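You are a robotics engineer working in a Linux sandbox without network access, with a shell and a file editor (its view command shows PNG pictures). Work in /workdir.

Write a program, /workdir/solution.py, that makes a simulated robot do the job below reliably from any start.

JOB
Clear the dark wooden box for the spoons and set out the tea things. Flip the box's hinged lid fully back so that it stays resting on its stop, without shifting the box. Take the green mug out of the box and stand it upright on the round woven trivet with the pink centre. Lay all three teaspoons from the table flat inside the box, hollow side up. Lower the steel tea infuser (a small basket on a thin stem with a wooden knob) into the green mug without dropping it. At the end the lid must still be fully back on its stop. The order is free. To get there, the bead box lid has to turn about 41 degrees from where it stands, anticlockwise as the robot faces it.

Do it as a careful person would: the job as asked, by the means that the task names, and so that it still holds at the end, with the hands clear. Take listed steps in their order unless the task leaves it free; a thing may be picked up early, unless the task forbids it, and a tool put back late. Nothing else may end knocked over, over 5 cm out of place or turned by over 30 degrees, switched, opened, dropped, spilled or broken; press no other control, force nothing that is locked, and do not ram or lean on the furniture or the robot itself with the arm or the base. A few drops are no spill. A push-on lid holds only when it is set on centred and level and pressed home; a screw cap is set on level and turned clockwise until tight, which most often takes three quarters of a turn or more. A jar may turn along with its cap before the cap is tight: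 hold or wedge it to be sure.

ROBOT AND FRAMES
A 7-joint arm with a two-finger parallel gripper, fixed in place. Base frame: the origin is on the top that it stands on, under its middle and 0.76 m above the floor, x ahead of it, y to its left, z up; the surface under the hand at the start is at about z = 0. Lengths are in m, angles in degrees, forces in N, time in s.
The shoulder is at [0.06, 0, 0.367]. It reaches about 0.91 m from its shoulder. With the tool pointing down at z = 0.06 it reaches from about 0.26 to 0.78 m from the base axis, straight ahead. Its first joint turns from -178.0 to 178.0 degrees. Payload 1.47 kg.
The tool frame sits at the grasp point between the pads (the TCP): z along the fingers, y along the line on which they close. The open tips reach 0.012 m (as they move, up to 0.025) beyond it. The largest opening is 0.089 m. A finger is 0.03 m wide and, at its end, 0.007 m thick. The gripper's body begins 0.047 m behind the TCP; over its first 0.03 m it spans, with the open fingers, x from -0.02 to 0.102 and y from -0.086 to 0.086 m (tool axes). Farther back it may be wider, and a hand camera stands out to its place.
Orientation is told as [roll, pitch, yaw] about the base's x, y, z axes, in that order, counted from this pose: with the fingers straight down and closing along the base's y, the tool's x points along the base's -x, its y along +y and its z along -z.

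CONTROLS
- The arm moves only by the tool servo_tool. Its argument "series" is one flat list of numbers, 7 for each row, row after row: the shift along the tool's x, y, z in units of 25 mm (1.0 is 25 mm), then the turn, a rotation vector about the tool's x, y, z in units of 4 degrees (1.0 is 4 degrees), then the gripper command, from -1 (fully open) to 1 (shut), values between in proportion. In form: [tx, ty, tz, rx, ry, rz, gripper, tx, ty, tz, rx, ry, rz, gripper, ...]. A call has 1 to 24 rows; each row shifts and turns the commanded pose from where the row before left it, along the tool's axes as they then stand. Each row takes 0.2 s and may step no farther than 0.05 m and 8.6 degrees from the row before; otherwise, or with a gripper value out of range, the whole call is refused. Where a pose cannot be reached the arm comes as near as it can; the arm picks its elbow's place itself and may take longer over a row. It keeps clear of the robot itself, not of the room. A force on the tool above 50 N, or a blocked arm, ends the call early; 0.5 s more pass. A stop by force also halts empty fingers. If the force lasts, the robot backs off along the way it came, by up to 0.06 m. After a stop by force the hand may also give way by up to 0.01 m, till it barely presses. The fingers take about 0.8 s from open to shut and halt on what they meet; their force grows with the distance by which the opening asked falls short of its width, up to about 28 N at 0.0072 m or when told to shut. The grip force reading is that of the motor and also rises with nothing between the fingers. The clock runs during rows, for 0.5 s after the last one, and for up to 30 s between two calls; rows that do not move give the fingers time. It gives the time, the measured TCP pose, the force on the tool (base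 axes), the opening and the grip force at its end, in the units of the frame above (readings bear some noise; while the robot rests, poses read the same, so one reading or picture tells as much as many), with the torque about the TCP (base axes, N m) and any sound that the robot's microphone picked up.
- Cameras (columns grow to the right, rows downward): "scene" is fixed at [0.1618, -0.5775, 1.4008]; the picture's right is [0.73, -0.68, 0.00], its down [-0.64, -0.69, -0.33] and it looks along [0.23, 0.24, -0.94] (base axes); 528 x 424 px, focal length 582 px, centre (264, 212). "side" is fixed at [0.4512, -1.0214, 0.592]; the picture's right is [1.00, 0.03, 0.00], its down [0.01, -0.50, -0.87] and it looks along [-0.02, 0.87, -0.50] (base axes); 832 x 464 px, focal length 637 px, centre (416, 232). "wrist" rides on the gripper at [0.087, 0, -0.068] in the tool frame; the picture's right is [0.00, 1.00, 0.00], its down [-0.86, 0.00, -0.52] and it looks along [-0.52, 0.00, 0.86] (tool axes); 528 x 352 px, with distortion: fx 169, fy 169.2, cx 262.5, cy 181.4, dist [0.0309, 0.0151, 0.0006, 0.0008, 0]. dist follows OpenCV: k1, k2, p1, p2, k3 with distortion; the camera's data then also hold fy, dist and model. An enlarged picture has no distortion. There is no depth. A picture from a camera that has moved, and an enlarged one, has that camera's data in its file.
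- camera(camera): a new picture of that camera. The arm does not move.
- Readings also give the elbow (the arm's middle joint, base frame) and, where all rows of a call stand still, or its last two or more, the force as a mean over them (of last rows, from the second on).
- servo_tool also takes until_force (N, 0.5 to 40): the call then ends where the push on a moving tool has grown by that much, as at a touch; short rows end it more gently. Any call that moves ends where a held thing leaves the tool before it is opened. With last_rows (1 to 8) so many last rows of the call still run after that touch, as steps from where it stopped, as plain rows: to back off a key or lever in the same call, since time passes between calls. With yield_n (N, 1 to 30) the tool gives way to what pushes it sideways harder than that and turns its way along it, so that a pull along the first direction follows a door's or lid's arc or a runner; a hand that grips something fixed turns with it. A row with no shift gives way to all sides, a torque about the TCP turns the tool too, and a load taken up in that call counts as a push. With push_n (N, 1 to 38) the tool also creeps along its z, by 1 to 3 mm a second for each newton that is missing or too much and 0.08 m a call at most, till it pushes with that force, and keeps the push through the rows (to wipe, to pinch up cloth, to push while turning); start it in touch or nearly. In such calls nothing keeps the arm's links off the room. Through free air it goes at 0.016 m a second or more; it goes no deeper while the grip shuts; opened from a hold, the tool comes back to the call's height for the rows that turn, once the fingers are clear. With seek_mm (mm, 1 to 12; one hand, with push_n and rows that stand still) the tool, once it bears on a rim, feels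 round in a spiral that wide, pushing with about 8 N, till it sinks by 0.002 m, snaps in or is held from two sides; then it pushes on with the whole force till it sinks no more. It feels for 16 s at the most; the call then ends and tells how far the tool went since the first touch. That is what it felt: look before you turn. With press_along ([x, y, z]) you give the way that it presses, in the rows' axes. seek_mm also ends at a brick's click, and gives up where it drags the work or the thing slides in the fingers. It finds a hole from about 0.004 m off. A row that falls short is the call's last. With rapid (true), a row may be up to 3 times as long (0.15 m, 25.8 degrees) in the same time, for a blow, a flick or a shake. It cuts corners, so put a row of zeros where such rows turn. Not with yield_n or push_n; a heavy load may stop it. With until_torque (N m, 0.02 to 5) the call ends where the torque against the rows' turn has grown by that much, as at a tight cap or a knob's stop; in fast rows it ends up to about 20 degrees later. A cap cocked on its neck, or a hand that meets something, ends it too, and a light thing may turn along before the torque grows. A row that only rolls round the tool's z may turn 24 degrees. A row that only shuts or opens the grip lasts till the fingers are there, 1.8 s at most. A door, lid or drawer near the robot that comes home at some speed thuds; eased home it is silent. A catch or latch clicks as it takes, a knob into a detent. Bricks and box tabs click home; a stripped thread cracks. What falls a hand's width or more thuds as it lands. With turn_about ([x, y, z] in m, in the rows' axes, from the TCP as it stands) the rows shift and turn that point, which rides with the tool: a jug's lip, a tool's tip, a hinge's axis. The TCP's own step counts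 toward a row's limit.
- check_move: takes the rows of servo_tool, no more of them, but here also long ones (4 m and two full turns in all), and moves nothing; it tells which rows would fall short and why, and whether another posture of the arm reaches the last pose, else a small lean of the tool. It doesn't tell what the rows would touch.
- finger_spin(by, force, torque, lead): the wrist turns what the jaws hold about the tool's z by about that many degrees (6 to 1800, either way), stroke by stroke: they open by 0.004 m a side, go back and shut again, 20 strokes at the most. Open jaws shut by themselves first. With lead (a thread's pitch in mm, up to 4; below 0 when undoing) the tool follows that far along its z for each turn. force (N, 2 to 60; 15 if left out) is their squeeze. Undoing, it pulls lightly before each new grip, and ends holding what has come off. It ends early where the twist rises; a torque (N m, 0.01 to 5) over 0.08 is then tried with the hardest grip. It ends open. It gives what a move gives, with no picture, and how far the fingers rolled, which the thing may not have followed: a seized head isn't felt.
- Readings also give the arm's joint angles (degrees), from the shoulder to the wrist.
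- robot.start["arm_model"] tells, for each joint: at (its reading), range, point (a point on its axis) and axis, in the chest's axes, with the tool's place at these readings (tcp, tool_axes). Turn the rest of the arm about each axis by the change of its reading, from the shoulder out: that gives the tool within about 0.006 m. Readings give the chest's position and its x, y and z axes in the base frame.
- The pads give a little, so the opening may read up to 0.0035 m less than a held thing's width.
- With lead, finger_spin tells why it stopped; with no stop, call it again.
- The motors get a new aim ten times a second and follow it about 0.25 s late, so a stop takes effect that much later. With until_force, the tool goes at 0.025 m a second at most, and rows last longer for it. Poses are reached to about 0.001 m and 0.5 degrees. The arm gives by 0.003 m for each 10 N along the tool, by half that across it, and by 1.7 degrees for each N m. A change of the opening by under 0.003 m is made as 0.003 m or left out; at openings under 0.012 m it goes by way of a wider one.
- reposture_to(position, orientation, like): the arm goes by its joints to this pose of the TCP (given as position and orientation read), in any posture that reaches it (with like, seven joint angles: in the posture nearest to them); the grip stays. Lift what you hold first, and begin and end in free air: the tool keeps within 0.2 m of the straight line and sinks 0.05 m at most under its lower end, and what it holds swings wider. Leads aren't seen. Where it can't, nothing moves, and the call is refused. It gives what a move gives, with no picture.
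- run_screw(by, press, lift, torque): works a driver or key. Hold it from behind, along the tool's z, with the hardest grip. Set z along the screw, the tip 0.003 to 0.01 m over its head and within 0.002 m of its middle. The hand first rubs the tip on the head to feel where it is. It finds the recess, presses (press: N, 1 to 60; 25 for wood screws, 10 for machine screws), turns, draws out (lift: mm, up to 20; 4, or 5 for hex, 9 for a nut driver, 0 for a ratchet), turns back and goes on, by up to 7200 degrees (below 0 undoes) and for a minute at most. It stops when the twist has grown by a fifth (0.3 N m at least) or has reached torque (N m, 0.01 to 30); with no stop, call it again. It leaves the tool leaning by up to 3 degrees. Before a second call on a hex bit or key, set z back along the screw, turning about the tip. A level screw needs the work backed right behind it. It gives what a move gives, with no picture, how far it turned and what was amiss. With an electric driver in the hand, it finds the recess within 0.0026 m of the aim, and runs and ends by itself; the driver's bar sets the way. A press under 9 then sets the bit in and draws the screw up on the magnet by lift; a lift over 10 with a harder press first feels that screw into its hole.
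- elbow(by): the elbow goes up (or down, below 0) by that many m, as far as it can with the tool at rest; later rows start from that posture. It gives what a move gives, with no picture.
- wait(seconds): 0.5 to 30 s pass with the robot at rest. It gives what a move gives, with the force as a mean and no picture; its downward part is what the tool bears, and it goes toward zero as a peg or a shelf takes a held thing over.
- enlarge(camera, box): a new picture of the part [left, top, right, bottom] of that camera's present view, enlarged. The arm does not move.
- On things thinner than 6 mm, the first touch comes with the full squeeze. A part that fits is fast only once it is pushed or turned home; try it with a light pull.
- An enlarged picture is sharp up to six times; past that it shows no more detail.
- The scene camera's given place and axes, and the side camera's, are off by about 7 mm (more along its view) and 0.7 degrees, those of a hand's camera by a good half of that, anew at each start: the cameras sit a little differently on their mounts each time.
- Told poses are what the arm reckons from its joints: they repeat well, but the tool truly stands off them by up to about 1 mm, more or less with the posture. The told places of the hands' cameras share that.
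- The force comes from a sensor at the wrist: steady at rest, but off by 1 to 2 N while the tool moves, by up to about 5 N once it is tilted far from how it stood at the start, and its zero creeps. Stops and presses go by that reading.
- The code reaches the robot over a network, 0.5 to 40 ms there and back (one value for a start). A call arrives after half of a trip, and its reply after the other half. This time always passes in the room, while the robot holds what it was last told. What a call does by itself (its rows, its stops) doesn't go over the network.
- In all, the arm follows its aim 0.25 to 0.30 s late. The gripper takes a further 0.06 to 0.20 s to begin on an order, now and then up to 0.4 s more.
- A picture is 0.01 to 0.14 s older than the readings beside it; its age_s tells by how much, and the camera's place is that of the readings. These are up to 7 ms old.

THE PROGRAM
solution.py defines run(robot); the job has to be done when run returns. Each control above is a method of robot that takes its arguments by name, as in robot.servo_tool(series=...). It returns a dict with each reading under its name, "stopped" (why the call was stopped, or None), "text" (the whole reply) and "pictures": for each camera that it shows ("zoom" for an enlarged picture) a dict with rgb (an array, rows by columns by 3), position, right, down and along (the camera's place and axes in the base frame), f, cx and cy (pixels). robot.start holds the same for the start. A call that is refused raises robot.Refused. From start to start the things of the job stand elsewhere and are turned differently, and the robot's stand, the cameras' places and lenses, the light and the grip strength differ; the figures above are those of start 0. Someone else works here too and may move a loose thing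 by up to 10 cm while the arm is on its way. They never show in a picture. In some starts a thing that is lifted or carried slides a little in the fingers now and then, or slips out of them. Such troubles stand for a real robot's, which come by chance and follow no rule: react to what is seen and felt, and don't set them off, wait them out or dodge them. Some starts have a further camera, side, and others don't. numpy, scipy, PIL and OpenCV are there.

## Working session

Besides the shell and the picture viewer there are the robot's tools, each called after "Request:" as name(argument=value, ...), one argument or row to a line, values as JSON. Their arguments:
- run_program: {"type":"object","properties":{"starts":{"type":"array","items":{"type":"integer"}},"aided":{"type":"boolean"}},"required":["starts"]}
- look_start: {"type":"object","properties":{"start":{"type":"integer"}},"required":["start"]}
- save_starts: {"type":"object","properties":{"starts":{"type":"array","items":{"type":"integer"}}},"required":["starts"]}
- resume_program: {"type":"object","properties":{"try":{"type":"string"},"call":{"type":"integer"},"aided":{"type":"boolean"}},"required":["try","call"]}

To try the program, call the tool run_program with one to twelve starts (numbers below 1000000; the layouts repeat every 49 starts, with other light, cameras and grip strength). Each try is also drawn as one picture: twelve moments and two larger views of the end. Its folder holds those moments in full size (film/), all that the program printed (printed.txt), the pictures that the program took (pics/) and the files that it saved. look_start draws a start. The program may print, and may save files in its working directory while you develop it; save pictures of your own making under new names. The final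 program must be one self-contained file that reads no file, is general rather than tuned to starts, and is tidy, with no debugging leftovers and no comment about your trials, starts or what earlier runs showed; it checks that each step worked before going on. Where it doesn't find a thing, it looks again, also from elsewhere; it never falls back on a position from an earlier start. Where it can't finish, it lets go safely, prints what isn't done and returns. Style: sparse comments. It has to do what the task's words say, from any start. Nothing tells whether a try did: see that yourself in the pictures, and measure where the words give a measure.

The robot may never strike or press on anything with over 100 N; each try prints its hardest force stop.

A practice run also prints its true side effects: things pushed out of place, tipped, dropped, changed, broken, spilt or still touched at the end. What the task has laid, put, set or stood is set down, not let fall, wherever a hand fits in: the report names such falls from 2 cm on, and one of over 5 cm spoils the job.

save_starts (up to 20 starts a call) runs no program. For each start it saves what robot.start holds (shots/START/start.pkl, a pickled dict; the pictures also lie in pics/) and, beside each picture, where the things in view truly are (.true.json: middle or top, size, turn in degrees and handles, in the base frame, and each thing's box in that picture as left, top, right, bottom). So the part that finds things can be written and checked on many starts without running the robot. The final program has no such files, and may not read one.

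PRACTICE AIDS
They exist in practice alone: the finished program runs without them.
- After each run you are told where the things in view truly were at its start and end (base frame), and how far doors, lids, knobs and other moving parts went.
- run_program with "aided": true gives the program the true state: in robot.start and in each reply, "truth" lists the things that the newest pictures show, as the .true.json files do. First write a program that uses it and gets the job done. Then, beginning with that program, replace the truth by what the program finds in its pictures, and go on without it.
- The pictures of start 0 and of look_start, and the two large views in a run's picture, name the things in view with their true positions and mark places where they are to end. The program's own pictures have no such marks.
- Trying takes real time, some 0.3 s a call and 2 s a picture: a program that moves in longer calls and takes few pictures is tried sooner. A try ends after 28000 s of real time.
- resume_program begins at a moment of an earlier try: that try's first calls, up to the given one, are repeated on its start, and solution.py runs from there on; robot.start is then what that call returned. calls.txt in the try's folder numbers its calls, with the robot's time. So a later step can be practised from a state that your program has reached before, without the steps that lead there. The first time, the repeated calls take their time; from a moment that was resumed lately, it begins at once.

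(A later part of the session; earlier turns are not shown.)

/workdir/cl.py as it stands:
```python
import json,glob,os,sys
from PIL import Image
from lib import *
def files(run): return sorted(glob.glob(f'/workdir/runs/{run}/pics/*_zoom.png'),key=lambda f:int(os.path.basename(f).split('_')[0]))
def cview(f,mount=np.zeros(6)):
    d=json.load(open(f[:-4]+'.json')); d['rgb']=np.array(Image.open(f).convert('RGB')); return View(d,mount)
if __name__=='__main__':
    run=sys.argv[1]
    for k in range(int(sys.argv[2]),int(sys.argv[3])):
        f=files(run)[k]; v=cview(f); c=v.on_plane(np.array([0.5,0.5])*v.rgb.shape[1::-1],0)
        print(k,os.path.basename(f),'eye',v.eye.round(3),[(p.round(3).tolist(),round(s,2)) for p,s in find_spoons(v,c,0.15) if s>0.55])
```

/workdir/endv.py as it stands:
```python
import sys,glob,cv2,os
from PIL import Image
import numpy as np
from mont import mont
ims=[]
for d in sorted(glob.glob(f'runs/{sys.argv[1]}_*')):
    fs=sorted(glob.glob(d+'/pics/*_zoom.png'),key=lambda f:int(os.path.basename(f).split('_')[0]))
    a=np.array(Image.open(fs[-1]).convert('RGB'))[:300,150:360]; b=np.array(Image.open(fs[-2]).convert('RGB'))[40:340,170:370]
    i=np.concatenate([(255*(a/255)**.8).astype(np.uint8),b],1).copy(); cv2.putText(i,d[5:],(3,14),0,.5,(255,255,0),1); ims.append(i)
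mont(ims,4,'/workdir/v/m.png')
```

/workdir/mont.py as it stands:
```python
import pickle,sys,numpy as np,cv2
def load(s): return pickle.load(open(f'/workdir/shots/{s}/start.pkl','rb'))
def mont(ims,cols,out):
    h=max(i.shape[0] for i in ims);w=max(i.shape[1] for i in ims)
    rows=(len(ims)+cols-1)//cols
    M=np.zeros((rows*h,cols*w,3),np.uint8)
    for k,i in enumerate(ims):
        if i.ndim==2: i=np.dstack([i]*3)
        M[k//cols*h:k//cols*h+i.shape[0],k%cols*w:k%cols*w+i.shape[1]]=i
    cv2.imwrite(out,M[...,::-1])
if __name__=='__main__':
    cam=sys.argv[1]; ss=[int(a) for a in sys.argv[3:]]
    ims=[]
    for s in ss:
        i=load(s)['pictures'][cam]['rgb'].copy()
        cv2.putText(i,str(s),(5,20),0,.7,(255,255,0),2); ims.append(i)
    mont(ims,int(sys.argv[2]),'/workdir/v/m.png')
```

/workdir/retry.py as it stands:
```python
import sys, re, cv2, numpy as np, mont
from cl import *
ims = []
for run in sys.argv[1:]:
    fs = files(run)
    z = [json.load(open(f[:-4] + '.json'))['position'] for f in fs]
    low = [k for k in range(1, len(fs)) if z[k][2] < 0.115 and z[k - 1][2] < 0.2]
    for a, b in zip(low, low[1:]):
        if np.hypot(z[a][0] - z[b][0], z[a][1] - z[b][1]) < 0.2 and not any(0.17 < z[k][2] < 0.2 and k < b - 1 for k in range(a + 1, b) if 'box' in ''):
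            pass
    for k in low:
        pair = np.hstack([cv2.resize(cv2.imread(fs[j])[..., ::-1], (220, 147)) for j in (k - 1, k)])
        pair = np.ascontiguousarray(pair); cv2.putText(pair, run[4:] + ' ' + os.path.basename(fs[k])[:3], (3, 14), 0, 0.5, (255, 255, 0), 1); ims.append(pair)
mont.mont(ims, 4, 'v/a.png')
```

View /workdir/v/m.png

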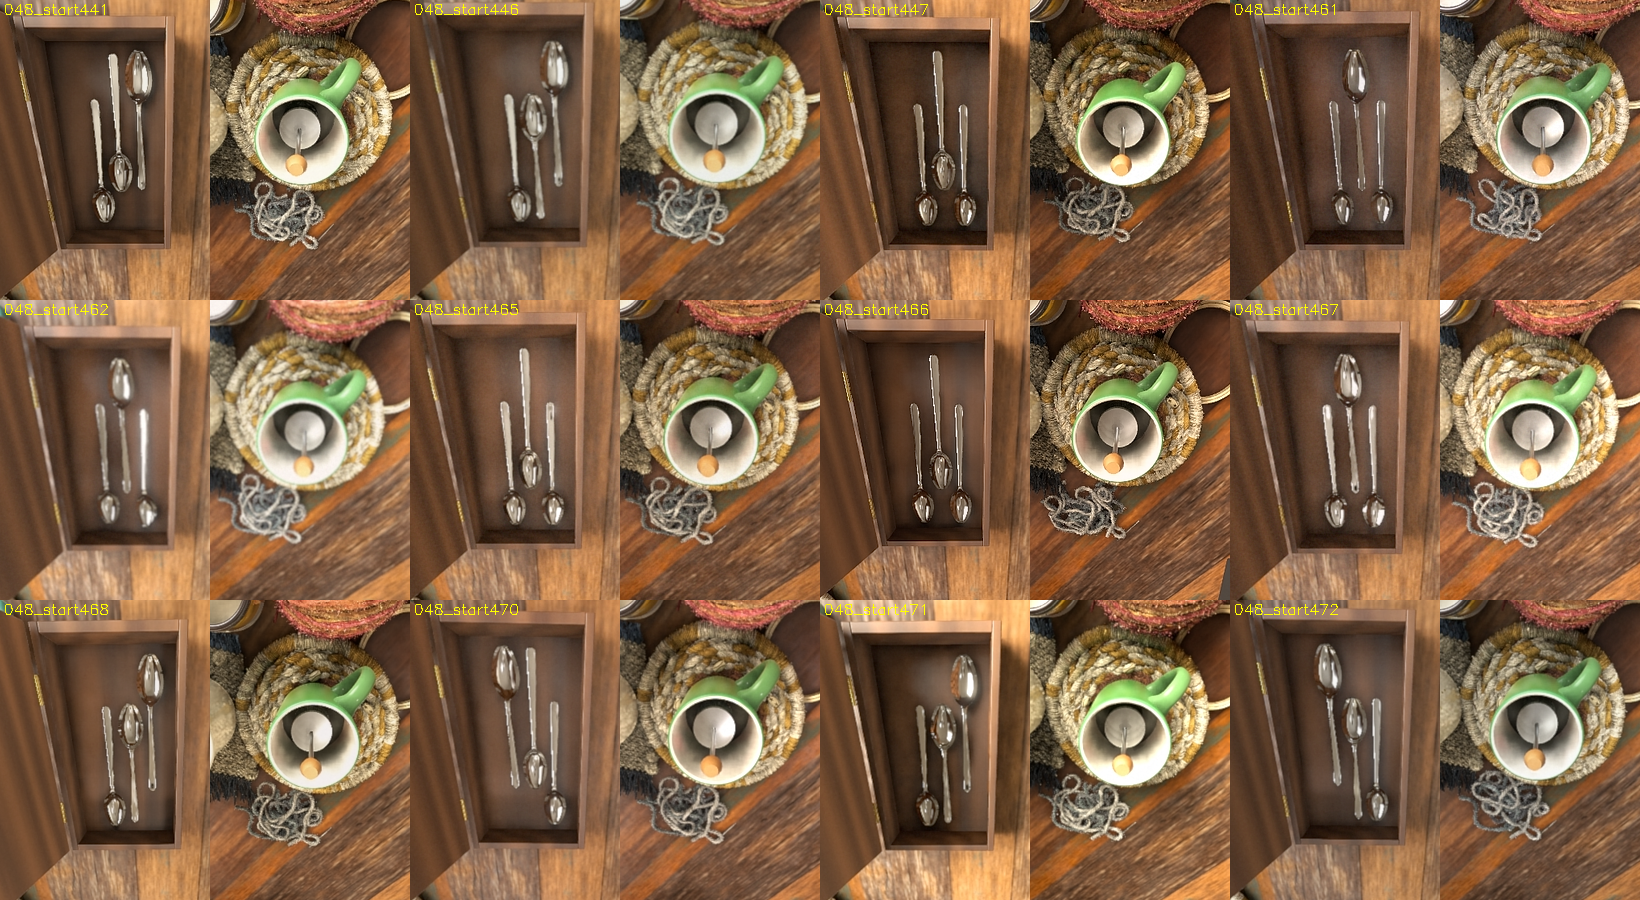

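View /workdir/v/a.png

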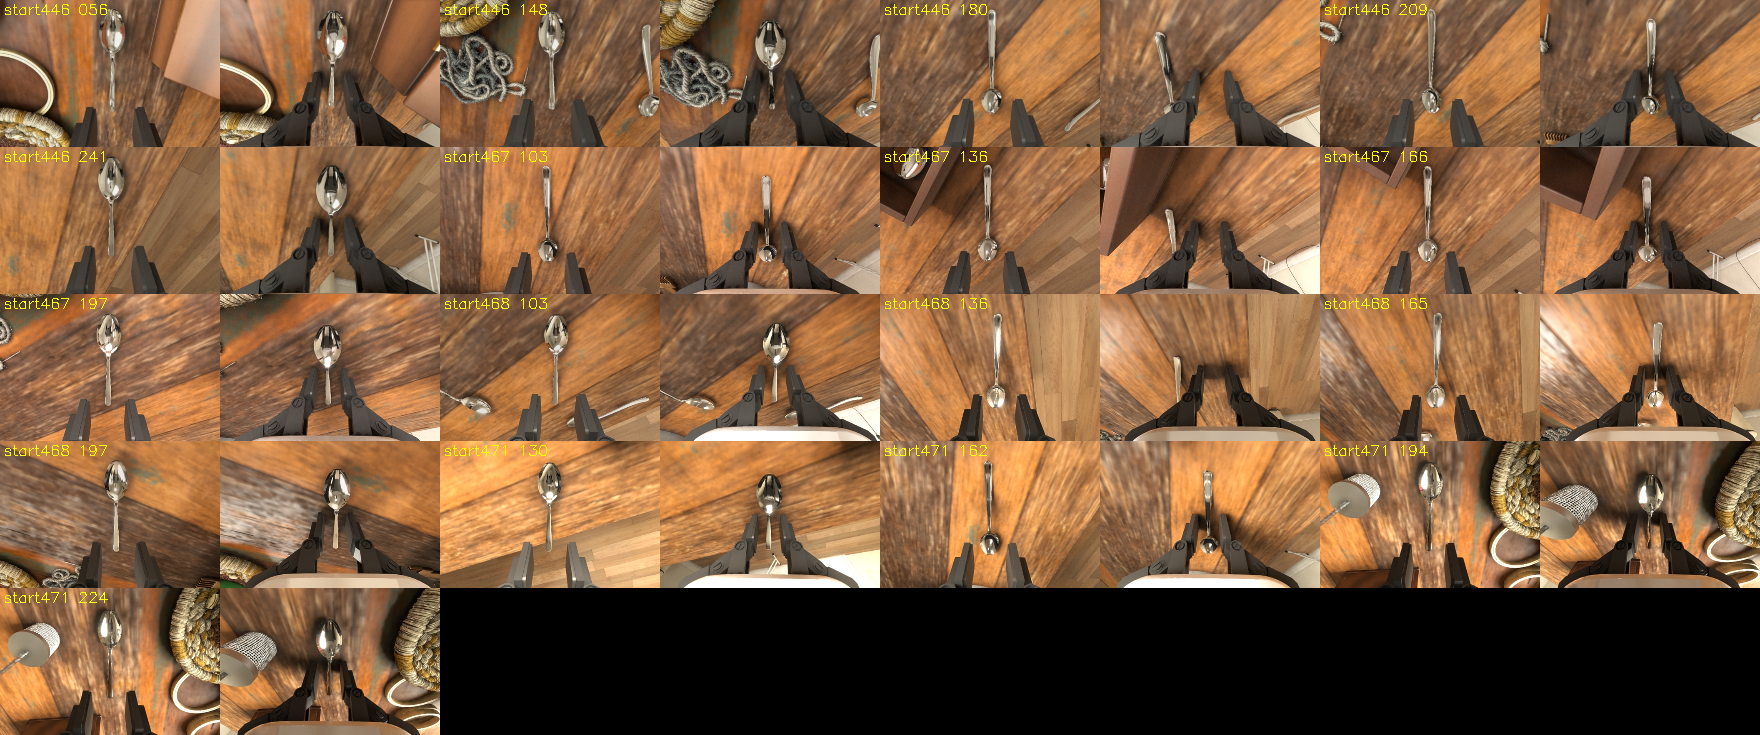

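Request:
run_program(
  starts=[473,474,476,477,479,480,481,483,484,487,488,489],
)

```text
start 473: the program ran to its end; ended at 284 s after 191 calls; force stops 0; side effects: none; picture: runs/049_start473/film.png
truly, at the start (base frame, m): bead box lid middle [0.7, 0.105, 0.124], turned to 58.6 degrees (shut 0.0, open 100.0); mug middle [0.698, 0.075, 0.054], turned 0.0 degrees; round weaving middle [0.437, 0.336, 0.021], turned 0.0 degrees; teaspoon middle [0.304, 0.045, 0.007], turned 36.0 degrees; bead box top [0.7, 0.07, 0.006], turned 0.0 degrees; teaspoon middle [0.452, -0.084, 0.007], turned -140.0 degrees; teaspoon middle [0.481, 0.095, 0.007], turned 173.0 degrees; filled tea infuser middle [0.752, 0.327, 0.07], turned -116.0 degrees; tea bag tag middle [0.302, 0.418, 0.063], turned to 1.2 degrees (shut -35.0, open 35.0); cream mug middle [0.332, 0.444, 0.061], turned 0.0 degrees; short speckled yarn middle [0.323, 0.284, 0.005]; long speckled yarn middle [0.311, 0.286, 0.006]; thick speckled yarn middle [0.304, 0.26, 0.007]; charcoal yarn middle [0.309, 0.277, 0.004]; slate yarn middle [0.309, 0.271, 0.003]; blue-grey yarn middle [0.284, 0.286, 0.005]
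truly, at the end (base frame, m): bead box lid middle [0.7, 0.159, 0.132], turned to 100.0 degrees (shut 0.0, open 100.0); mug middle [0.457, 0.342, 0.07], turned 1.0 degrees; round weaving middle [0.437, 0.336, 0.019], turned 0.0 degrees; teaspoon middle [0.723, 0.063, 0.013], turned 0.0 degrees; bead box top [0.7, 0.07, 0.006], turned 0.0 degrees; teaspoon middle [0.679, 0.037, 0.013], turned 180.0 degrees; teaspoon middle [0.679, 0.088, 0.013], turned 180.0 degrees; filled tea infuser middle [0.437, 0.343, 0.099], turned -159.0 degrees; bead box middle [0.7, 0.07, 0.028], turned 0.0 degrees; count key middle [0.81, 0.189, 0.02], slid to -0.0 (shut 0.0, open 0.003); row counter middle [0.81, 0.205, 0.01], turned 0.0 degrees; red clear key middle [0.825, 0.223, 0.02], slid to -0.0 (shut 0.0, open 0.003); ten-centimetre embroidery hoop middle [0.545, 0.311, 0.005], turned 159.0 degrees; ten-centimetre embroidery hoop outer ring middle [0.547, 0.316, 0.005], turned 159.0 degrees; smallest embroidery hoop middle [0.648, 0.344, 0.014], turned 100.0 degrees; smallest embroidery hoop outer ring middle [0.652, 0.345, 0.014], turned 100.0 degrees
truly, parts that move: bead box lid turns from 0 (shut) to 100 (open) degrees: 58.6 at the start, 58.6 to 100 on the way, 100 at the end; tea bag tag turns from -35 (shut) to 35 (open) degrees: 1.2 at the start, 0 to 1.2 on the way, 0 at the end; count key slides from 0 (shut) to 3 (open) mm: -0 at the start, -0 to -0 on the way, -0 at the end; smallest embroidery hoop screw turns from 0 (shut) to 360 (open) degrees: 0 at the start, 0 to 0 on the way, 0 at the end; ten-centimetre embroidery hoop screw turns from 0 (shut) to 360 (open) degrees: 0 at the start, 0 to 0 on the way, 0 at the end; red clear key slides from 0 (shut) to 3 (open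) mm: -0 at the start, -0 to -0 on the way, -0 at the end
All done.

start 474: the program ran to its end; ended at 383 s after 254 calls; force stops 0; side effects: none; picture: runs/049_start474/film.png
truly, at the start (base frame, m): bead box lid middle [0.7, 0.105, 0.124], turned to 58.6 degrees (shut 0.0, open 100.0); mug middle [0.698, 0.075, 0.054], turned 0.0 degrees; round weaving middle [0.437, 0.336, 0.021], turned 0.0 degrees; teaspoon middle [0.403, 0.109, 0.007], turned -123.0 degrees; bead box top [0.7, 0.07, 0.006], turned 0.0 degrees; teaspoon middle [0.393, -0.072, 0.007], turned 134.0 degrees; teaspoon middle [0.59, 0.174, 0.007], turned 6.0 degrees; filled tea infuser middle [0.699, 0.209, 0.07], turned -91.0 degrees; thick speckled yarn middle [0.304, 0.26, 0.007]; slate yarn middle [0.309, 0.271, 0.003]; charcoal yarn middle [0.309, 0.277, 0.004]; short speckled yarn middle [0.323, 0.284, 0.005]; long speckled yarn middle [0.311, 0.286, 0.006]; blue-grey yarn middle [0.284, 0.286, 0.005]; tea bag tag middle [0.302, 0.418, 0.063], turned to 1.2 degrees (shut -35.0, open 35.0); cream mug middle [0.332, 0.444, 0.061], turned 0.0 degrees
truly, at the end (base frame, m): bead box lid middle [0.7, 0.159, 0.132], turned to 100.0 degrees (shut 0.0, open 100.0); mug middle [0.454, 0.34, 0.07], turned 1.0 degrees; round weaving middle [0.437, 0.336, 0.019], turned 0.0 degrees; teaspoon middle [0.724, 0.061, 0.013], turned 180.0 degrees; bead box top [0.7, 0.07, 0.006], turned 0.0 degrees; teaspoon middle [0.679, 0.088, 0.013], turned 179.0 degrees; teaspoon middle [0.723, 0.036, 0.013], turned 0.0 degrees; filled tea infuser middle [0.434, 0.339, 0.099], turned -67.0 degrees; bead box middle [0.7, 0.07, 0.028], turned 0.0 degrees; count key middle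 [0.81, 0.189, 0.02], slid to -0.0 (shut 0.0, open 0.003); row counter middle [0.81, 0.205, 0.01], turned 0.0 degrees; red clear key middle [0.825, 0.223, 0.02], slid to -0.0 (shut 0.0, open 0.003); ten-centimetre embroidery hoop middle [0.545, 0.312, 0.005], turned 159.0 degrees; ten-centimetre embroidery hoop outer ring middle [0.546, 0.316, 0.005], turned 159.0 degrees; smallest embroidery hoop middle [0.648, 0.344, 0.014], turned 100.0 degrees; smallest embroidery hoop outer ring middle [0.652, 0.345, 0.014], turned 100.0 degrees
truly, parts that move: bead box lid turns from 0 (shut) to 100 (open) degrees: 58.6 at the start, 58.6 to 100 on the way, 100 at the end; tea bag tag turns from -35 (shut) to 35 (open) degrees: 1.2 at the start, 0.1 to 1.2 on the way, 0.1 at the end; count key slides from 0 (shut) to 3 (open) mm: -0 at the start, -0 to -0 on the way, -0 at the end; smallest embroidery hoop screw turns from 0 (shut) to 360 (open) degrees: 0 at the start, 0 to 0 on the way, 0 at the end; ten-centimetre embroidery hoop screw turns from 0 (shut) to 360 (open) degrees: 0 at the start, 0 to 0 on the way, 0 at the end; red clear key slides from 0 (shut) to 3 (open) mm: -0 at the start, -0 to -0 on the way, -0 at the end
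All done.

start 476: the program ran to its end; ended at 351 s after 231 calls; force stops 0; side effects: none; picture: runs/049_start476/film.png
truly, at the start (base frame, m): bead box lid middle [0.7, 0.105, 0.124], turned to 58.6 degrees (shut 0.0, open 100.0); mug middle [0.698, 0.075, 0.054], turned 0.0 degrees; round weaving middle [0.437, 0.336, 0.021], turned 0.0 degrees; teaspoon middle [0.368, 0.051, 0.007], turned -172.0 degrees; bead box top [0.7, 0.07, 0.006], turned 0.0 degrees; teaspoon middle [0.193, 0.098, 0.007], turned -59.0 degrees; teaspoon middle [0.448, 0.206, 0.007], turned 179.0 degrees; filled tea infuser middle [0.774, 0.44, 0.07], turned 120.0 degrees; tea bag tag middle [0.302, 0.418, 0.063], turned to 1.2 degrees (shut -35.0, open 35.0); cream mug middle [0.332, 0.444, 0.061], turned 0.0 degrees; coral yarn ball middle [0.558, 0.422, 0.056], turned 0.0 degrees; short speckled yarn middle [0.323, 0.284, 0.005]; long speckled yarn middle [0.311, 0.286, 0.006]; thick speckled yarn middle [0.304, 0.26, 0.007]; charcoal yarn middle [0.309, 0.277, 0.004]; slate yarn middle [0.309, 0.271, 0.003]
truly, at the end (base frame, m): bead box lid middle [0.7, 0.159, 0.132], turned to 100.0 degrees (shut 0.0, open 100.0); mug middle [0.456, 0.342, 0.07], turned 1.0 degrees; round weaving middle [0.438, 0.337, 0.019], turned 0.0 degrees; teaspoon middle [0.677, 0.037, 0.013], turned 179.0 degrees; bead box top [0.7, 0.07, 0.006], turned 0.0 degrees; teaspoon middle [0.681, 0.088, 0.013], turned -180.0 degrees; teaspoon middle [0.721, 0.061, 0.013], turned 180.0 degrees; filled tea infuser middle [0.435, 0.342, 0.099], turned 71.0 degrees; bead box middle [0.7, 0.07, 0.028], turned 0.0 degrees; count key middle [0.81, 0.189, 0.02], slid to -0.0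 (shut 0.0, open 0.003); row counter middle [0.81, 0.205, 0.01], turned 0.0 degrees; red clear key middle [0.825, 0.223, 0.02], slid to -0.0 (shut 0.0, open 0.003); ten-centimetre embroidery hoop middle [0.545, 0.312, 0.005], turned 159.0 degrees; ten-centimetre embroidery hoop outer ring middle [0.546, 0.316, 0.005], turned 159.0 degrees; smallest embroidery hoop middle [0.648, 0.344, 0.014], turned 100.0 degrees; smallest embroidery hoop outer ring middle [0.652, 0.345, 0.014], turned 100.0 degrees
truly, parts that move: bead box lid turns from 0 (shut) to 100 (open) degrees: 58.6 at the start, 58.6 to 100 on the way, 100 at the end; tea bag tag turns from -35 (shut) to 35 (open) degrees: 1.2 at the start, 0 to 1.2 on the way, 0 at the end; count key slides from 0 (shut) to 3 (open) mm: -0 at the start, -0 to -0 on the way, -0 at the end; smallest embroidery hoop screw turns from 0 (shut) to 360 (open) degrees: 0 at the start, 0 to 0 on the way, 0 at the end; ten-centimetre embroidery hoop screw turns from 0 (shut) to 360 (open) degrees: 0 at the start, 0 to 0 on the way, 0 at the end; red clear key slides from 0 (shut) to 3 (open) mm: -0 at the start, -0 to -0 on the way, -0 at the end
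All done.

start 477: the program ran to its end; ended at 386 s after 258 calls; force stops 0; side effects: none; picture: runs/049_start477/film.png
truly, at the start (base frame, m): bead box lid middle [0.7, 0.105, 0.124], turned to 58.6 degrees (shut 0.0, open 100.0); mug middle [0.698, 0.075, 0.054], turned 0.0 degrees; round weaving middle [0.437, 0.336, 0.021], turned 0.0 degrees; teaspoon middle [0.455, -0.065, 0.007], turned 115.0 degrees; bead box top [0.7, 0.07, 0.006], turned 0.0 degrees; teaspoon middle [0.309, 0.012, 0.007], turned -64.0 degrees; teaspoon middle [0.545, 0.1, 0.007], turned -76.0 degrees; filled tea infuser middle [0.819, 0.31, 0.07], turned -168.0 degrees
truly, at the end (base frame, m): bead box lid middle [0.7, 0.159, 0.132], turned to 100.0 degrees (shut 0.0, open 100.0); mug middle [0.456, 0.342, 0.07], turned 1.0 degrees; round weaving middle [0.436, 0.336, 0.019], turned 0.0 degrees; teaspoon middle [0.678, 0.038, 0.013], turned -180.0 degrees; bead box top [0.7, 0.07, 0.006], turned 0.0 degrees; teaspoon middle [0.679, 0.063, 0.013], turned 0.0 degrees; teaspoon middle [0.719, 0.088, 0.013], turned 0.0 degrees; filled tea infuser middle [0.437, 0.342, 0.099], turned 152.0 degrees; bead box middle [0.7, 0.07, 0.028], turned 0.0 degrees; count key middle [0.81, 0.189, 0.02], slid to -0.0 (shut 0.0, open 0.003); row counter middle [0.81, 0.205, 0.01], turned 0.0 degrees; ten-centimetre embroidery hoop middle [0.544, 0.312, 0.005], turned 159.0 degrees; ten-centimetre embroidery hoop outer ring middle [0.546, 0.316, 0.005], turned 159.0 degrees; smallest embroidery hoop middle [0.648, 0.344, 0.014], turned 100.0 degrees; smallest embroidery hoop outer ring middle [0.652, 0.345, 0.014], turned 100.0 degrees; plain bamboo ring middle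 [0.646, 0.346, 0.005], turned 0.0 degrees
truly, parts that move: bead box lid turns from 0 (shut) to 100 (open) degrees: 58.6 at the start, 58.6 to 100 on the way, 100 at the end; tea bag tag turns from -35 (shut) to 35 (open) degrees: 1.2 at the start, 0.3 to 1.2 on the way, 0.3 at the end; count key slides from 0 (shut) to 3 (open) mm: -0 at the start, -0 to -0 on the way, -0 at the end; smallest embroidery hoop screw turns from 0 (shut) to 360 (open) degrees: 0 at the start, 0 to 0 on the way, 0 at the end; ten-centimetre embroidery hoop screw turns from 0 (shut) to 360 (open) degrees: 0 at the start, 0 to 0 on the way, 0 at the end; red clear key slides from 0 (shut) to 3 (open) mm: -0 at the start, -0 to -0 on the way, -0 at the end
lay spoon 1 in the box: the spoon does not lie between the fingers
All done.

start 479: the program ran to its end; ended at 346 s after 215 calls; force stops 0; side effects: none; picture: runs/049_start479/film.png
truly, at the start (base frame, m): bead box lid middle [0.7, 0.105, 0.124], turned to 58.6 degrees (shut 0.0, open 100.0); mug middle [0.698, 0.075, 0.054], turned 0.0 degrees; round weaving middle [0.437, 0.336, 0.021], turned 0.0 degrees; teaspoon middle [0.449, -0.098, 0.007], turned 167.0 degrees; bead box top [0.7, 0.07, 0.006], turned 0.0 degrees; teaspoon middle [0.24, -0.041, 0.007], turned -42.0 degrees; teaspoon middle [0.493, 0.143, 0.007], turned 158.0 degrees; filled tea infuser middle [0.635, 0.18, 0.07], turned 79.0 degrees
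truly, at the end (base frame, m): bead box lid middle [0.7, 0.159, 0.132], turned to 100.0 degrees (shut 0.0, open 100.0); mug middle [0.456, 0.341, 0.071], turned 0.0 degrees; round weaving middle [0.437, 0.336, 0.019], turned 0.0 degrees; teaspoon middle [0.677, 0.035, 0.013], turned 179.0 degrees; bead box top [0.7, 0.07, 0.006], turned 0.0 degrees; teaspoon middle [0.715, 0.087, 0.013], turned -1.0 degrees; teaspoon middle [0.678, 0.061, 0.013], turned 0.0 degrees; filled tea infuser middle [0.437, 0.342, 0.1], turned 104.0 degrees; bead box middle [0.7, 0.07, 0.028], turned 0.0 degrees; count key middle [0.81, 0.189, 0.02], slid to -0.0 (shut 0.0, open 0.003); row counter middle [0.81, 0.205, 0.01], turned 0.0 degrees; red clear key middle [0.825, 0.223, 0.02], slid to -0.0 (shut 0.0, open 0.003); ten-centimetre embroidery hoop middle [0.545, 0.312, 0.005], turned 159.0 degrees; ten-centimetre embroidery hoop outer ring middle [0.546, 0.316, 0.005], turned 159.0 degrees; smallest embroidery hoop middle [0.648, 0.344, 0.014], turned 100.0 degrees; smallest embroidery hoop outer ring middle [0.652, 0.345, 0.014], turned 100.0 degrees
truly, parts that move: bead box lid turns from 0 (shut) to 100 (open) degrees: 58.6 at the start, 58.6 to 100 on the way, 100 at the end; tea bag tag turns from -35 (shut) to 35 (open) degrees: 1.2 at the start, 0.8 to 1.2 on the way, 0.8 at the end; count key slides from 0 (shut) to 3 (open) mm: -0 at the start, -0 to -0 on the way, -0 at the end; smallest embroidery hoop screw turns from 0 (shut) to 360 (open) degrees: 0 at the start, 0 to 0 on the way, 0 at the end; ten-centimetre embroidery hoop screw turns from 0 (shut) to 360 (open) degrees: 0 at the start, 0 to 0 on the way, 0 at the end; red clear key slides from 0 (shut) to 3 (open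) mm: -0 at the start, -0 to -0 on the way, -0 at the end
All done.

start 480: the program ran to its end; ended at 297 s after 192 calls; force stops 0; side effects: none; picture: runs/049_start480/film.png
truly, at the start (base frame, m): bead box lid middle [0.7, 0.105, 0.124], turned to 58.6 degrees (shut 0.0, open 100.0); mug middle [0.698, 0.075, 0.054], turned 0.0 degrees; round weaving middle [0.437, 0.336, 0.021], turned 0.0 degrees; teaspoon middle [0.341, -0.084, 0.007], turned -88.0 degrees; bead box top [0.7, 0.07, 0.006], turned 0.0 degrees; teaspoon middle [0.216, 0.094, 0.007], turned -150.0 degrees; teaspoon middle [0.475, 0.161, 0.007], turned -136.0 degrees; filled tea infuser middle [0.808, 0.325, 0.07], turned -49.0 degrees
truly, at the end (base frame, m): bead box lid middle [0.7, 0.159, 0.132], turned to 100.0 degrees (shut 0.0, open 100.0); mug middle [0.455, 0.341, 0.07], turned 1.0 degrees; round weaving middle [0.437, 0.336, 0.019], turned 0.0 degrees; teaspoon middle [0.721, 0.035, 0.013], turned -1.0 degrees; bead box top [0.7, 0.07, 0.006], turned 0.0 degrees; teaspoon middle [0.685, 0.087, 0.013], turned 180.0 degrees; teaspoon middle [0.723, 0.06, 0.013], turned 179.0 degrees; filled tea infuser middle [0.437, 0.342, 0.099], turned -90.0 degrees; bead box middle [0.7, 0.07, 0.028], turned 0.0 degrees; count key middle [0.81, 0.189, 0.02], slid to -0.0 (shut 0.0, open 0.003); row counter middle [0.81, 0.205, 0.01], turned 0.0 degrees; red clear key middle [0.825, 0.223, 0.02], slid to -0.0 (shut 0.0, open 0.003); ten-centimetre embroidery hoop middle [0.545, 0.312, 0.005], turned 159.0 degrees; ten-centimetre embroidery hoop outer ring middle [0.547, 0.316, 0.005], turned 159.0 degrees; smallest embroidery hoop middle [0.648, 0.344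, 0.014], turned 100.0 degrees; smallest embroidery hoop outer ring middle [0.652, 0.345, 0.014], turned 100.0 degrees
truly, parts that move: bead box lid turns from 0 (shut) to 100 (open) degrees: 58.6 at the start, 58.6 to 100 on the way, 100 at the end; tea bag tag turns from -35 (shut) to 35 (open) degrees: 1.2 at the start, -0.5 to 1.2 on the way, -0.1 at the end; count key slides from 0 (shut) to 3 (open) mm: -0 at the start, -0 to -0 on the way, -0 at the end; smallest embroidery hoop screw turns from 0 (shut) to 360 (open) degrees: 0 at the start, 0 to 0 on the way, 0 at the end; ten-centimetre embroidery hoop screw turns from 0 (shut) to 360 (open) degrees: 0 at the start, 0 to 0 on the way, 0 at the end; red clear key slides from 0 (shut) to 3 (open) mm: -0 at the start, -0 to -0 on the way, -0 at the end
All done.

start 481: the program ran to its end; ended at 354 s after 240 calls; force stops 0; side effects: none; picture: runs/049_start481/film.png
truly, at the start (base frame, m): bead box lid middle [0.65, 0.105, 0.124], turned to 58.6 degrees (shut 0.0, open 100.0); mug middle [0.648, 0.075, 0.054], turned 0.0 degrees; round weaving middle [0.387, 0.336, 0.021], turned 0.0 degrees; teaspoon middle [0.24, 0.053, 0.007], turned 46.0 degrees; bead box top [0.65, 0.07, 0.006], turned 0.0 degrees; teaspoon middle [0.457, -0.11, 0.007], turned 165.0 degrees; teaspoon middle [0.33, 0.028, 0.007], turned 88.0 degrees; filled tea infuser middle [0.651, 0.178, 0.07], turned 17.0 degrees; tapestry needle middle [0.263, 0.215, 0.001], turned -90.0 degrees; thick speckled yarn middle [0.254, 0.26, 0.007]; slate yarn middle [0.259, 0.271, 0.003]; short speckled yarn middle [0.273, 0.284, 0.005]; charcoal yarn middle [0.259, 0.277, 0.004]; long speckled yarn middle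 [0.261, 0.286, 0.006]; blue-grey yarn middle [0.234, 0.286, 0.005]; ten-centimetre embroidery hoop middle [0.495, 0.312, 0.005], turned 159.0 degrees
truly, at the end (base frame, m): bead box lid middle [0.65, 0.159, 0.132], turned to 100.0 degrees (shut 0.0, open 100.0); mug middle [0.406, 0.342, 0.07], turned 0.0 degrees; round weaving middle [0.387, 0.336, 0.019], turned 0.0 degrees; teaspoon middle [0.631, 0.063, 0.013], turned 1.0 degrees; bead box top [0.65, 0.07, 0.006], turned 0.0 degrees; teaspoon middle [0.63, 0.036, 0.013], turned -180.0 degrees; teaspoon middle [0.674, 0.088, 0.013], turned 0.0 degrees; filled tea infuser middle [0.386, 0.343, 0.099], turned 46.0 degrees; bead box middle [0.65, 0.07, 0.028], turned 0.0 degrees; count key middle [0.76, 0.189, 0.02], slid to -0.0 (shut 0.0, open 0.003); row counter middle [0.76, 0.205, 0.01], turned 0.0 degrees; ten-centimetre embroidery hoop middle [0.495, 0.312, 0.005], turned 159.0 degrees; ten-centimetre embroidery hoop outer ring middle [0.496, 0.316, 0.005], turned 159.0 degrees; smallest embroidery hoop middle [0.598, 0.344, 0.014], turned 100.0 degrees; smallest embroidery hoop outer ring middle [0.602, 0.345, 0.014], turned 100.0 degrees; plain bamboo ring middle [0.596, 0.346, 0.005], turned 0.0 degrees
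truly, parts that move: bead box lid turns from 0 (shut) to 100 (open) degrees: 58.6 at the start, 58.6 to 100 on the way, 100 at the end; tea bag tag turns from -35 (shut) to 35 (open) degrees: 1.2 at the start, 0 to 1.2 on the way, 0 at the end; count key slides from 0 (shut) to 3 (open) mm: -0 at the start, -0 to -0 on the way, -0 at the end; red clear key slides from 0 (shut) to 3 (open) mm: -0 at the start, -0 to -0 on the way, -0 at the end; smallest embroidery hoop screw turns from 0 (shut) to 360 (open) degrees: 0 at the start, 0 to 0 on the way, 0 at the end; ten-centimetre embroidery hoop screw turns from 0 (shut) to 360 (open) degrees: 0 at the start, 0 to 0 on the way, 0 at the end
lay spoon 1 in the box: the spoon does not lie between the fingers
All done.

start 483: the program ran to its end; ended at 286 s after 191 calls; force stops 0; side effects: none; picture: runs/049_start483/film.png
truly, at the start (base frame, m): bead box lid middle [0.65, 0.105, 0.124], turned to 58.6 degrees (shut 0.0, open 100.0); mug middle [0.648, 0.075, 0.054], turned 0.0 degrees; round weaving middle [0.387, 0.336, 0.021], turned 0.0 degrees; teaspoon middle [0.315, -0.028, 0.007], turned 66.0 degrees; bead box top [0.65, 0.07, 0.006], turned 0.0 degrees; teaspoon middle [0.548, -0.106, 0.007], turned -4.0 degrees; teaspoon middle [0.411, 0.165, 0.007], turned -2.0 degrees; filled tea infuser middle [0.698, 0.401, 0.07], turned -61.0 degrees; ten-centimetre embroidery hoop middle [0.495, 0.312, 0.005], turned 159.0 degrees; ten-centimetre embroidery hoop outer ring middle [0.496, 0.316, 0.005], turned 159.0 degrees; coral yarn ball middle [0.508, 0.422, 0.056], turned 0.0 degrees; short speckled yarn middle [0.273, 0.284, 0.005]; thick speckled yarn middle [0.254,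 0.26, 0.007]; long speckled yarn middle [0.261, 0.286, 0.006]; tea bag tag middle [0.252, 0.418, 0.063], turned to 1.2 degrees (shut -35.0, open 35.0); slate yarn middle [0.259, 0.271, 0.003]
truly, at the end (base frame, m): bead box lid middle [0.65, 0.159, 0.132], turned to 100.0 degrees (shut 0.0, open 100.0); mug middle [0.408, 0.342, 0.07], turned 0.0 degrees; round weaving middle [0.388, 0.337, 0.019], turned -1.0 degrees; teaspoon middle [0.672, 0.038, 0.013], turned 0.0 degrees; bead box top [0.65, 0.07, 0.006], turned 0.0 degrees; teaspoon middle [0.673, 0.088, 0.013], turned -1.0 degrees; teaspoon middle [0.628, 0.063, 0.013], turned -1.0 degrees; filled tea infuser middle [0.388, 0.342, 0.099], turned -107.0 degrees; bead box middle [0.65, 0.07, 0.028], turned 0.0 degrees; count key middle [0.76, 0.189, 0.02], slid to -0.0 (shut 0.0, open 0.003); row counter middle [0.76, 0.205, 0.01], turned 0.0 degrees; ten-centimetre embroidery hoop middle [0.495, 0.311, 0.005], turned 159.0 degrees; ten-centimetre embroidery hoop outer ring middle [0.497, 0.316, 0.005], turned 159.0 degrees; smallest embroidery hoop middle [0.598, 0.344, 0.014], turned 100.0 degrees; smallest embroidery hoop outer ring middle [0.602, 0.345, 0.014], turned 100.0 degrees; plain bamboo ring middle [0.596, 0.346, 0.005], turned 0.0 degrees
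truly, parts that move: bead box lid turns from 0 (shut) to 100 (open) degrees: 58.6 at the start, 58.6 to 100 on the way, 100 at the end; tea bag tag turns from -35 (shut) to 35 (open) degrees: 1.2 at the start, -0.4 to 1.2 on the way, -0.1 at the end; count key slides from 0 (shut) to 3 (open) mm: -0 at the start, -0 to -0 on the way, -0 at the end; red clear key slides from 0 (shut) to 3 (open) mm: -0 at the start, -0 to -0 on the way, -0 at the end; smallest embroidery hoop screw turns from 0 (shut) to 360 (open) degrees: 0 at the start, 0 to 0 on the way, 0 at the end; ten-centimetre embroidery hoop screw turns from 0 (shut) to 360 (open) degrees: 0 at the start, 0 to 0 on the way, 0 at the end
All done.

start 484: the program ran to its end; ended at 354 s after 239 calls; force stops 0; side effects: none; picture: runs/049_start484/film.png
truly, at the start (base frame, m): bead box lid middle [0.65, 0.105, 0.124], turned to 58.6 degrees (shut 0.0, open 100.0); mug middle [0.648, 0.075, 0.054], turned 0.0 degrees; round weaving middle [0.387, 0.336, 0.021], turned 0.0 degrees; teaspoon middle [0.646, -0.115, 0.007], turned 163.0 degrees; bead box top [0.65, 0.07, 0.006], turned 0.0 degrees; teaspoon middle [0.458, -0.058, 0.007], turned -113.0 degrees; teaspoon middle [0.252, 0.111, 0.007], turned -4.0 degrees; filled tea infuser middle [0.517, 0.187, 0.07], turned -81.0 degrees; coral yarn ball middle [0.508, 0.422, 0.056], turned 0.0 degrees; ten-centimetre embroidery hoop middle [0.495, 0.312, 0.005], turned 159.0 degrees; ten-centimetre embroidery hoop outer ring middle [0.496, 0.316, 0.005], turned 159.0 degrees; cream mug middle [0.282, 0.444, 0.061], turned 0.0 degrees; tea bag tag middle [0.252, 0.418, 0.063], turned to 1.2 degrees (shut -35.0, open 35.0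); amber jar candle middle [0.421, 0.484, 0.044], turned -11.0 degrees; smallest embroidery hoop middle [0.598, 0.344, 0.014], turned 100.0 degrees; smallest embroidery hoop outer ring middle [0.602, 0.345, 0.014], turned 100.0 degrees
truly, at the end (base frame, m): bead box lid middle [0.65, 0.159, 0.132], turned to 100.0 degrees (shut 0.0, open 100.0); mug middle [0.406, 0.342, 0.07], turned 0.0 degrees; round weaving middle [0.387, 0.336, 0.019], turned 0.0 degrees; teaspoon middle [0.629, 0.036, 0.013], turned 180.0 degrees; bead box top [0.65, 0.07, 0.006], turned 0.0 degrees; teaspoon middle [0.632, 0.087, 0.013], turned 178.0 degrees; teaspoon middle [0.671, 0.062, 0.013], turned 1.0 degrees; filled tea infuser middle [0.386, 0.342, 0.099], turned -57.0 degrees; bead box middle [0.65, 0.07, 0.028], turned 0.0 degrees; row counter middle [0.76, 0.205, 0.01], turned 0.0 degrees; ten-centimetre embroidery hoop middle [0.495, 0.312, 0.005], turned 159.0 degrees; ten-centimetre embroidery hoop outer ring middle [0.496, 0.316, 0.005], turned 159.0 degrees; smallest embroidery hoop middle [0.598, 0.344, 0.014], turned 100.0 degrees; smallest embroidery hoop outer ring middle [0.602, 0.345, 0.014], turned 100.0 degrees; plain bamboo ring middle [0.596, 0.346, 0.005], turned 0.0 degrees; smallest embroidery hoop screw middle [0.645, 0.359, 0.014], turned to 0.0 degrees (shut 0.0, open 360.0)
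truly, parts that move: bead box lid turns from 0 (shut) to 100 (open) degrees: 58.6 at the start, 58.6 to 100 on the way, 100 at the end; tea bag tag turns from -35 (shut) to 35 (open) degrees: 1.2 at the start, -0.1 to 1.2 on the way, -0 at the end; count key slides from 0 (shut) to 3 (open) mm: -0 at the start, -0 to -0 on the way, -0 at the end; red clear key slides from 0 (shut) to 3 (open) mm: -0 at the start, -0 to -0 on the way, -0 at the end; smallest embroidery hoop screw turns from 0 (shut) to 360 (open) degrees: 0 at the start, 0 to 0 on the way, 0 at the end; ten-centimetre embroidery hoop screw turns from 0 (shut) to 360 (open) degrees: 0 at the start, 0 to 0 on the way, 0 at the end
lay spoon 1 in the box: the spoon does not lie between the fingers
All done.

start 487: the program ran to its end; ended at 323 s after 214 calls; force stops 0; side effects: none; picture: runs/049_start487/film.png
truly, at the start (base frame, m): bead box lid middle [0.7, 0.105, 0.124], turned to 58.6 degrees (shut 0.0, open 100.0); mug middle [0.698, 0.075, 0.054], turned 0.0 degrees; round weaving middle [0.437, 0.336, 0.021], turned 0.0 degrees; teaspoon middle [0.306, 0.05, 0.007], turned -79.0 degrees; bead box top [0.7, 0.07, 0.006], turned 0.0 degrees; teaspoon middle [0.496, -0.069, 0.007], turned -23.0 degrees; teaspoon middle [0.334, 0.154, 0.007], turned 178.0 degrees; filled tea infuser middle [0.605, 0.187, 0.07], turned -64.0 degrees
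truly, at the end (base frame, m): bead box lid middle [0.7, 0.159, 0.132], turned to 100.0 degrees (shut 0.0, open 100.0); mug middle [0.455, 0.343, 0.07], turned 1.0 degrees; round weaving middle [0.437, 0.337, 0.019], turned -1.0 degrees; teaspoon middle [0.679, 0.088, 0.013], turned -180.0 degrees; bead box top [0.7, 0.07, 0.006], turned 0.0 degrees; teaspoon middle [0.722, 0.062, 0.013], turned -1.0 degrees; teaspoon middle [0.679, 0.037, 0.013], turned 180.0 degrees; filled tea infuser middle [0.436, 0.343, 0.099], turned -41.0 degrees; bead box middle [0.7, 0.07, 0.028], turned 0.0 degrees; row counter middle [0.81, 0.205, 0.01], turned 0.0 degrees; ten-centimetre embroidery hoop middle [0.545, 0.312, 0.005], turned 159.0 degrees; ten-centimetre embroidery hoop outer ring middle [0.546, 0.316, 0.005], turned 159.0 degrees; smallest embroidery hoop middle [0.648, 0.344, 0.014], turned 100.0 degrees; smallest embroidery hoop outer ring middle [0.652, 0.345, 0.014], turned 100.0 degrees; plain bamboo ring middle [0.646, 0.346, 0.005], turned 0.0 degrees; smallest embroidery hoop screw middle [0.695, 0.359, 0.014], turned to 0.0 degrees (shut 0.0, open 360.0)
truly, parts that move: bead box lid turns from 0 (shut) to 100 (open) degrees: 58.6 at the start, 58.6 to 100 on the way, 100 at the end; tea bag tag turns from -35 (shut) to 35 (open) degrees: 1.2 at the start, 0.2 to 1.4 on the way, 0.2 at the end; count key slides from 0 (shut) to 3 (open) mm: -0 at the start, -0 to -0 on the way, -0 at the end; smallest embroidery hoop screw turns from 0 (shut) to 360 (open) degrees: 0 at the start, 0 to 0 on the way, 0 at the end; ten-centimetre embroidery hoop screw turns from 0 (shut) to 360 (open) degrees: 0 at the start, 0 to 0 on the way, 0 at the end; red clear key slides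 from 0 (shut) to 3 (open) mm: -0 at the start, -0 to -0 on the way, -0 at the end
All done.

start 488: the program ran to its end; ended at 324 s after 215 calls; force stops 0; side effects: none; picture: runs/049_start488/film.png
truly, at the start (base frame, m): bead box lid middle [0.7, 0.105, 0.124], turned to 58.6 degrees (shut 0.0, open 100.0); mug middle [0.698, 0.075, 0.054], turned 0.0 degrees; round weaving middle [0.437, 0.336, 0.021], turned 0.0 degrees; teaspoon middle [0.506, 0.064, 0.007], turned 28.0 degrees; bead box top [0.7, 0.07, 0.006], turned 0.0 degrees; teaspoon middle [0.263, -0.024, 0.007], turned -147.0 degrees; teaspoon middle [0.491, 0.166, 0.007], turned -179.0 degrees; filled tea infuser middle [0.643, 0.197, 0.07], turned -1.0 degrees
truly, at the end (base frame, m): bead box lid middle [0.7, 0.159, 0.132], turned to 100.0 degrees (shut 0.0, open 100.0); mug middle [0.456, 0.341, 0.07], turned 1.0 degrees; round weaving middle [0.438, 0.337, 0.019], turned -1.0 degrees; teaspoon middle [0.72, 0.088, 0.013], turned -1.0 degrees; bead box top [0.7, 0.07, 0.006], turned 0.0 degrees; teaspoon middle [0.722, 0.062, 0.013], turned -180.0 degrees; teaspoon middle [0.686, 0.036, 0.013], turned 180.0 degrees; filled tea infuser middle [0.436, 0.342, 0.099], turned 23.0 degrees; bead box middle [0.7, 0.07, 0.028], turned 0.0 degrees; row counter middle [0.81, 0.205, 0.01], turned 0.0 degrees; ten-centimetre embroidery hoop middle [0.545, 0.312, 0.005], turned 159.0 degrees; ten-centimetre embroidery hoop outer ring middle [0.546, 0.316, 0.005], turned 159.0 degrees; smallest embroidery hoop middle [0.648, 0.344, 0.014], turned 100.0 degrees; smallest embroidery hoop outer ring middle [0.652, 0.345, 0.014], turned 100.0 degrees; plain bamboo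 ring middle [0.646, 0.346, 0.005], turned 0.0 degrees; smallest embroidery hoop screw middle [0.695, 0.359, 0.014], turned to 0.0 degrees (shut 0.0, open 360.0)
truly, parts that move: bead box lid turns from 0 (shut) to 100 (open) degrees: 58.6 at the start, 58.6 to 100 on the way, 100 at the end; tea bag tag turns from -35 (shut) to 35 (open) degrees: 1.2 at the start, 1.1 to 1.2 on the way, 1.1 at the end; count key slides from 0 (shut) to 3 (open) mm: -0 at the start, -0 to -0 on the way, -0 at the end; smallest embroidery hoop screw turns from 0 (shut) to 360 (open) degrees: 0 at the start, 0 to 0 on the way, 0 at the end; ten-centimetre embroidery hoop screw turns from 0 (shut) to 360 (open) degrees: 0 at the start, 0 to 0 on the way, 0 at the end; red clear key slides from 0 (shut) to 3 (open) mm: -0 at the start, -0 to -0 on the way, -0 at the end
All done.

start 489: the program ran to its end; ended at 354 s after 231 calls; force stops 0; side effects: none; picture: runs/049_start489/film.png
truly, at the start (base frame, m): bead box lid middle [0.7, 0.105, 0.124], turned to 58.6 degrees (shut 0.0, open 100.0); mug middle [0.698, 0.075, 0.054], turned 0.0 degrees; round weaving middle [0.437, 0.336, 0.021], turned 0.0 degrees; teaspoon middle [0.474, -0.075, 0.007], turned -179.0 degrees; teaspoon middle [0.248, -0.048, 0.007], turned 34.0 degrees; teaspoon middle [0.624, 0.198, 0.007], turned 178.0 degrees; filled tea infuser middle [0.747, 0.451, 0.07], turned 6.0 degrees
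truly, at the end (base frame, m): bead box lid middle [0.7, 0.159, 0.132], turned to 100.0 degrees (shut 0.0, open 100.0); mug middle [0.456, 0.342, 0.07], turned 0.0 degrees; round weaving middle [0.438, 0.337, 0.019], turned 0.0 degrees; teaspoon middle [0.678, 0.088, 0.013], turned -180.0 degrees; bead box top [0.7, 0.07, 0.006], turned 0.0 degrees; teaspoon middle [0.721, 0.062, 0.013], turned 0.0 degrees; teaspoon middle [0.679, 0.037, 0.013], turned 180.0 degrees; filled tea infuser middle [0.437, 0.344, 0.099], turned -45.0 degrees; bead box middle [0.7, 0.07, 0.028], turned 0.0 degrees; row counter middle [0.81, 0.205, 0.01], turned 0.0 degrees; ten-centimetre embroidery hoop middle [0.545, 0.312, 0.005], turned 159.0 degrees; ten-centimetre embroidery hoop outer ring middle [0.547, 0.316, 0.005], turned 159.0 degrees; smallest embroidery hoop middle [0.648, 0.344, 0.014], turned 100.0 degrees; smallest embroidery hoop outer ring middle [0.652, 0.345, 0.014], turned 100.0 degrees; plain bamboo ring middle [0.646, 0.346, 0.005], turned 0.0 degrees; smallest embroidery hoop screw middle [0.695, 0.359, 0.014], turned to 0.0 degrees (shut 0.0, open 360.0)
truly, parts that move: bead box lid turns from 0 (shut) to 100 (open) degrees: 58.6 at the start, 58.6 to 100 on the way, 100 at the end; tea bag tag turns from -35 (shut) to 35 (open) degrees: 1.2 at the start, 0.1 to 1.2 on the way, 0.1 at the end; count key slides from 0 (shut) to 3 (open) mm: -0 at the start, -0 to -0 on the way, -0 at the end; smallest embroidery hoop screw turns from 0 (shut) to 360 (open) degrees: 0 at the start, 0 to 0 on the way, 0 at the end; ten-centimetre embroidery hoop screw turns from 0 (shut) to 360 (open) degrees: 0 at the start, 0 to 0 on the way, 0 at the end; red clear key slides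 from 0 (shut) to 3 (open) mm: -0 at the start, -0 to -0 on the way, -0 at the end
All done.
```

```bash
cd /workdir && python endv.py 049 && python retry.py 049_start477 049_start481 049_start484 && md5sum solution.py final_039.py runs/049_start489/solution.py && awk 'length>120' solution.py | wc -l && grep -nE "open\(|pickle|truth|imwrite|np\.(load|save)|TODO|debug" solution.py; grep -n "#" solution.py | grep -v -- "----"; python -m pyflakes solution.py 2>&1 | head
```

```text
dd5c399187ffb22716d8234f88fa9953  solution.py
dd5c399187ffb22716d8234f88fa9953  final_039.py
dd5c399187ffb22716d8234f88fa9953  runs/049_start489/solution.py
0
790:    def lid_is_open(self):
1126:        if not self.lid_is_open():
1387:        if not self.lid_is_open():
1403:        goals = {'the lid is not on its stop': self.lid_is_open(), 'the mug is not on the trivet': self.mug_is_set(),
13:# Sizes in m, angles in degrees. The box's x runs along its hinge, which is on its +y side.
244:        # Edge directions as doubled angles, so that light-to-dark and dark-to-light count alike.
662:        # Low and close to the base the wrist is bent backward; it needs the elbow up to unbend the right way.
729:# Places for the spoons across the box: y, and the hand's lean away from the wall.
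1031:            # The handle lies low, so narrow the fingers round it and bring their tips down to the table.
1072:                # A load that has met something may hang lower than it did, so it goes the higher way.
1224:        # The fingers may hide part of a spoon, so less is asked of one that is found in the same place again.
1232:        # A hand that leans sideways may turn the handle on edge; it falls back when laid aside at that lean.
1360:        # A leaning hand comes in sideways, since straight ahead its wrist would pass through full stretch.
python3.13: No module named pyflakes
```

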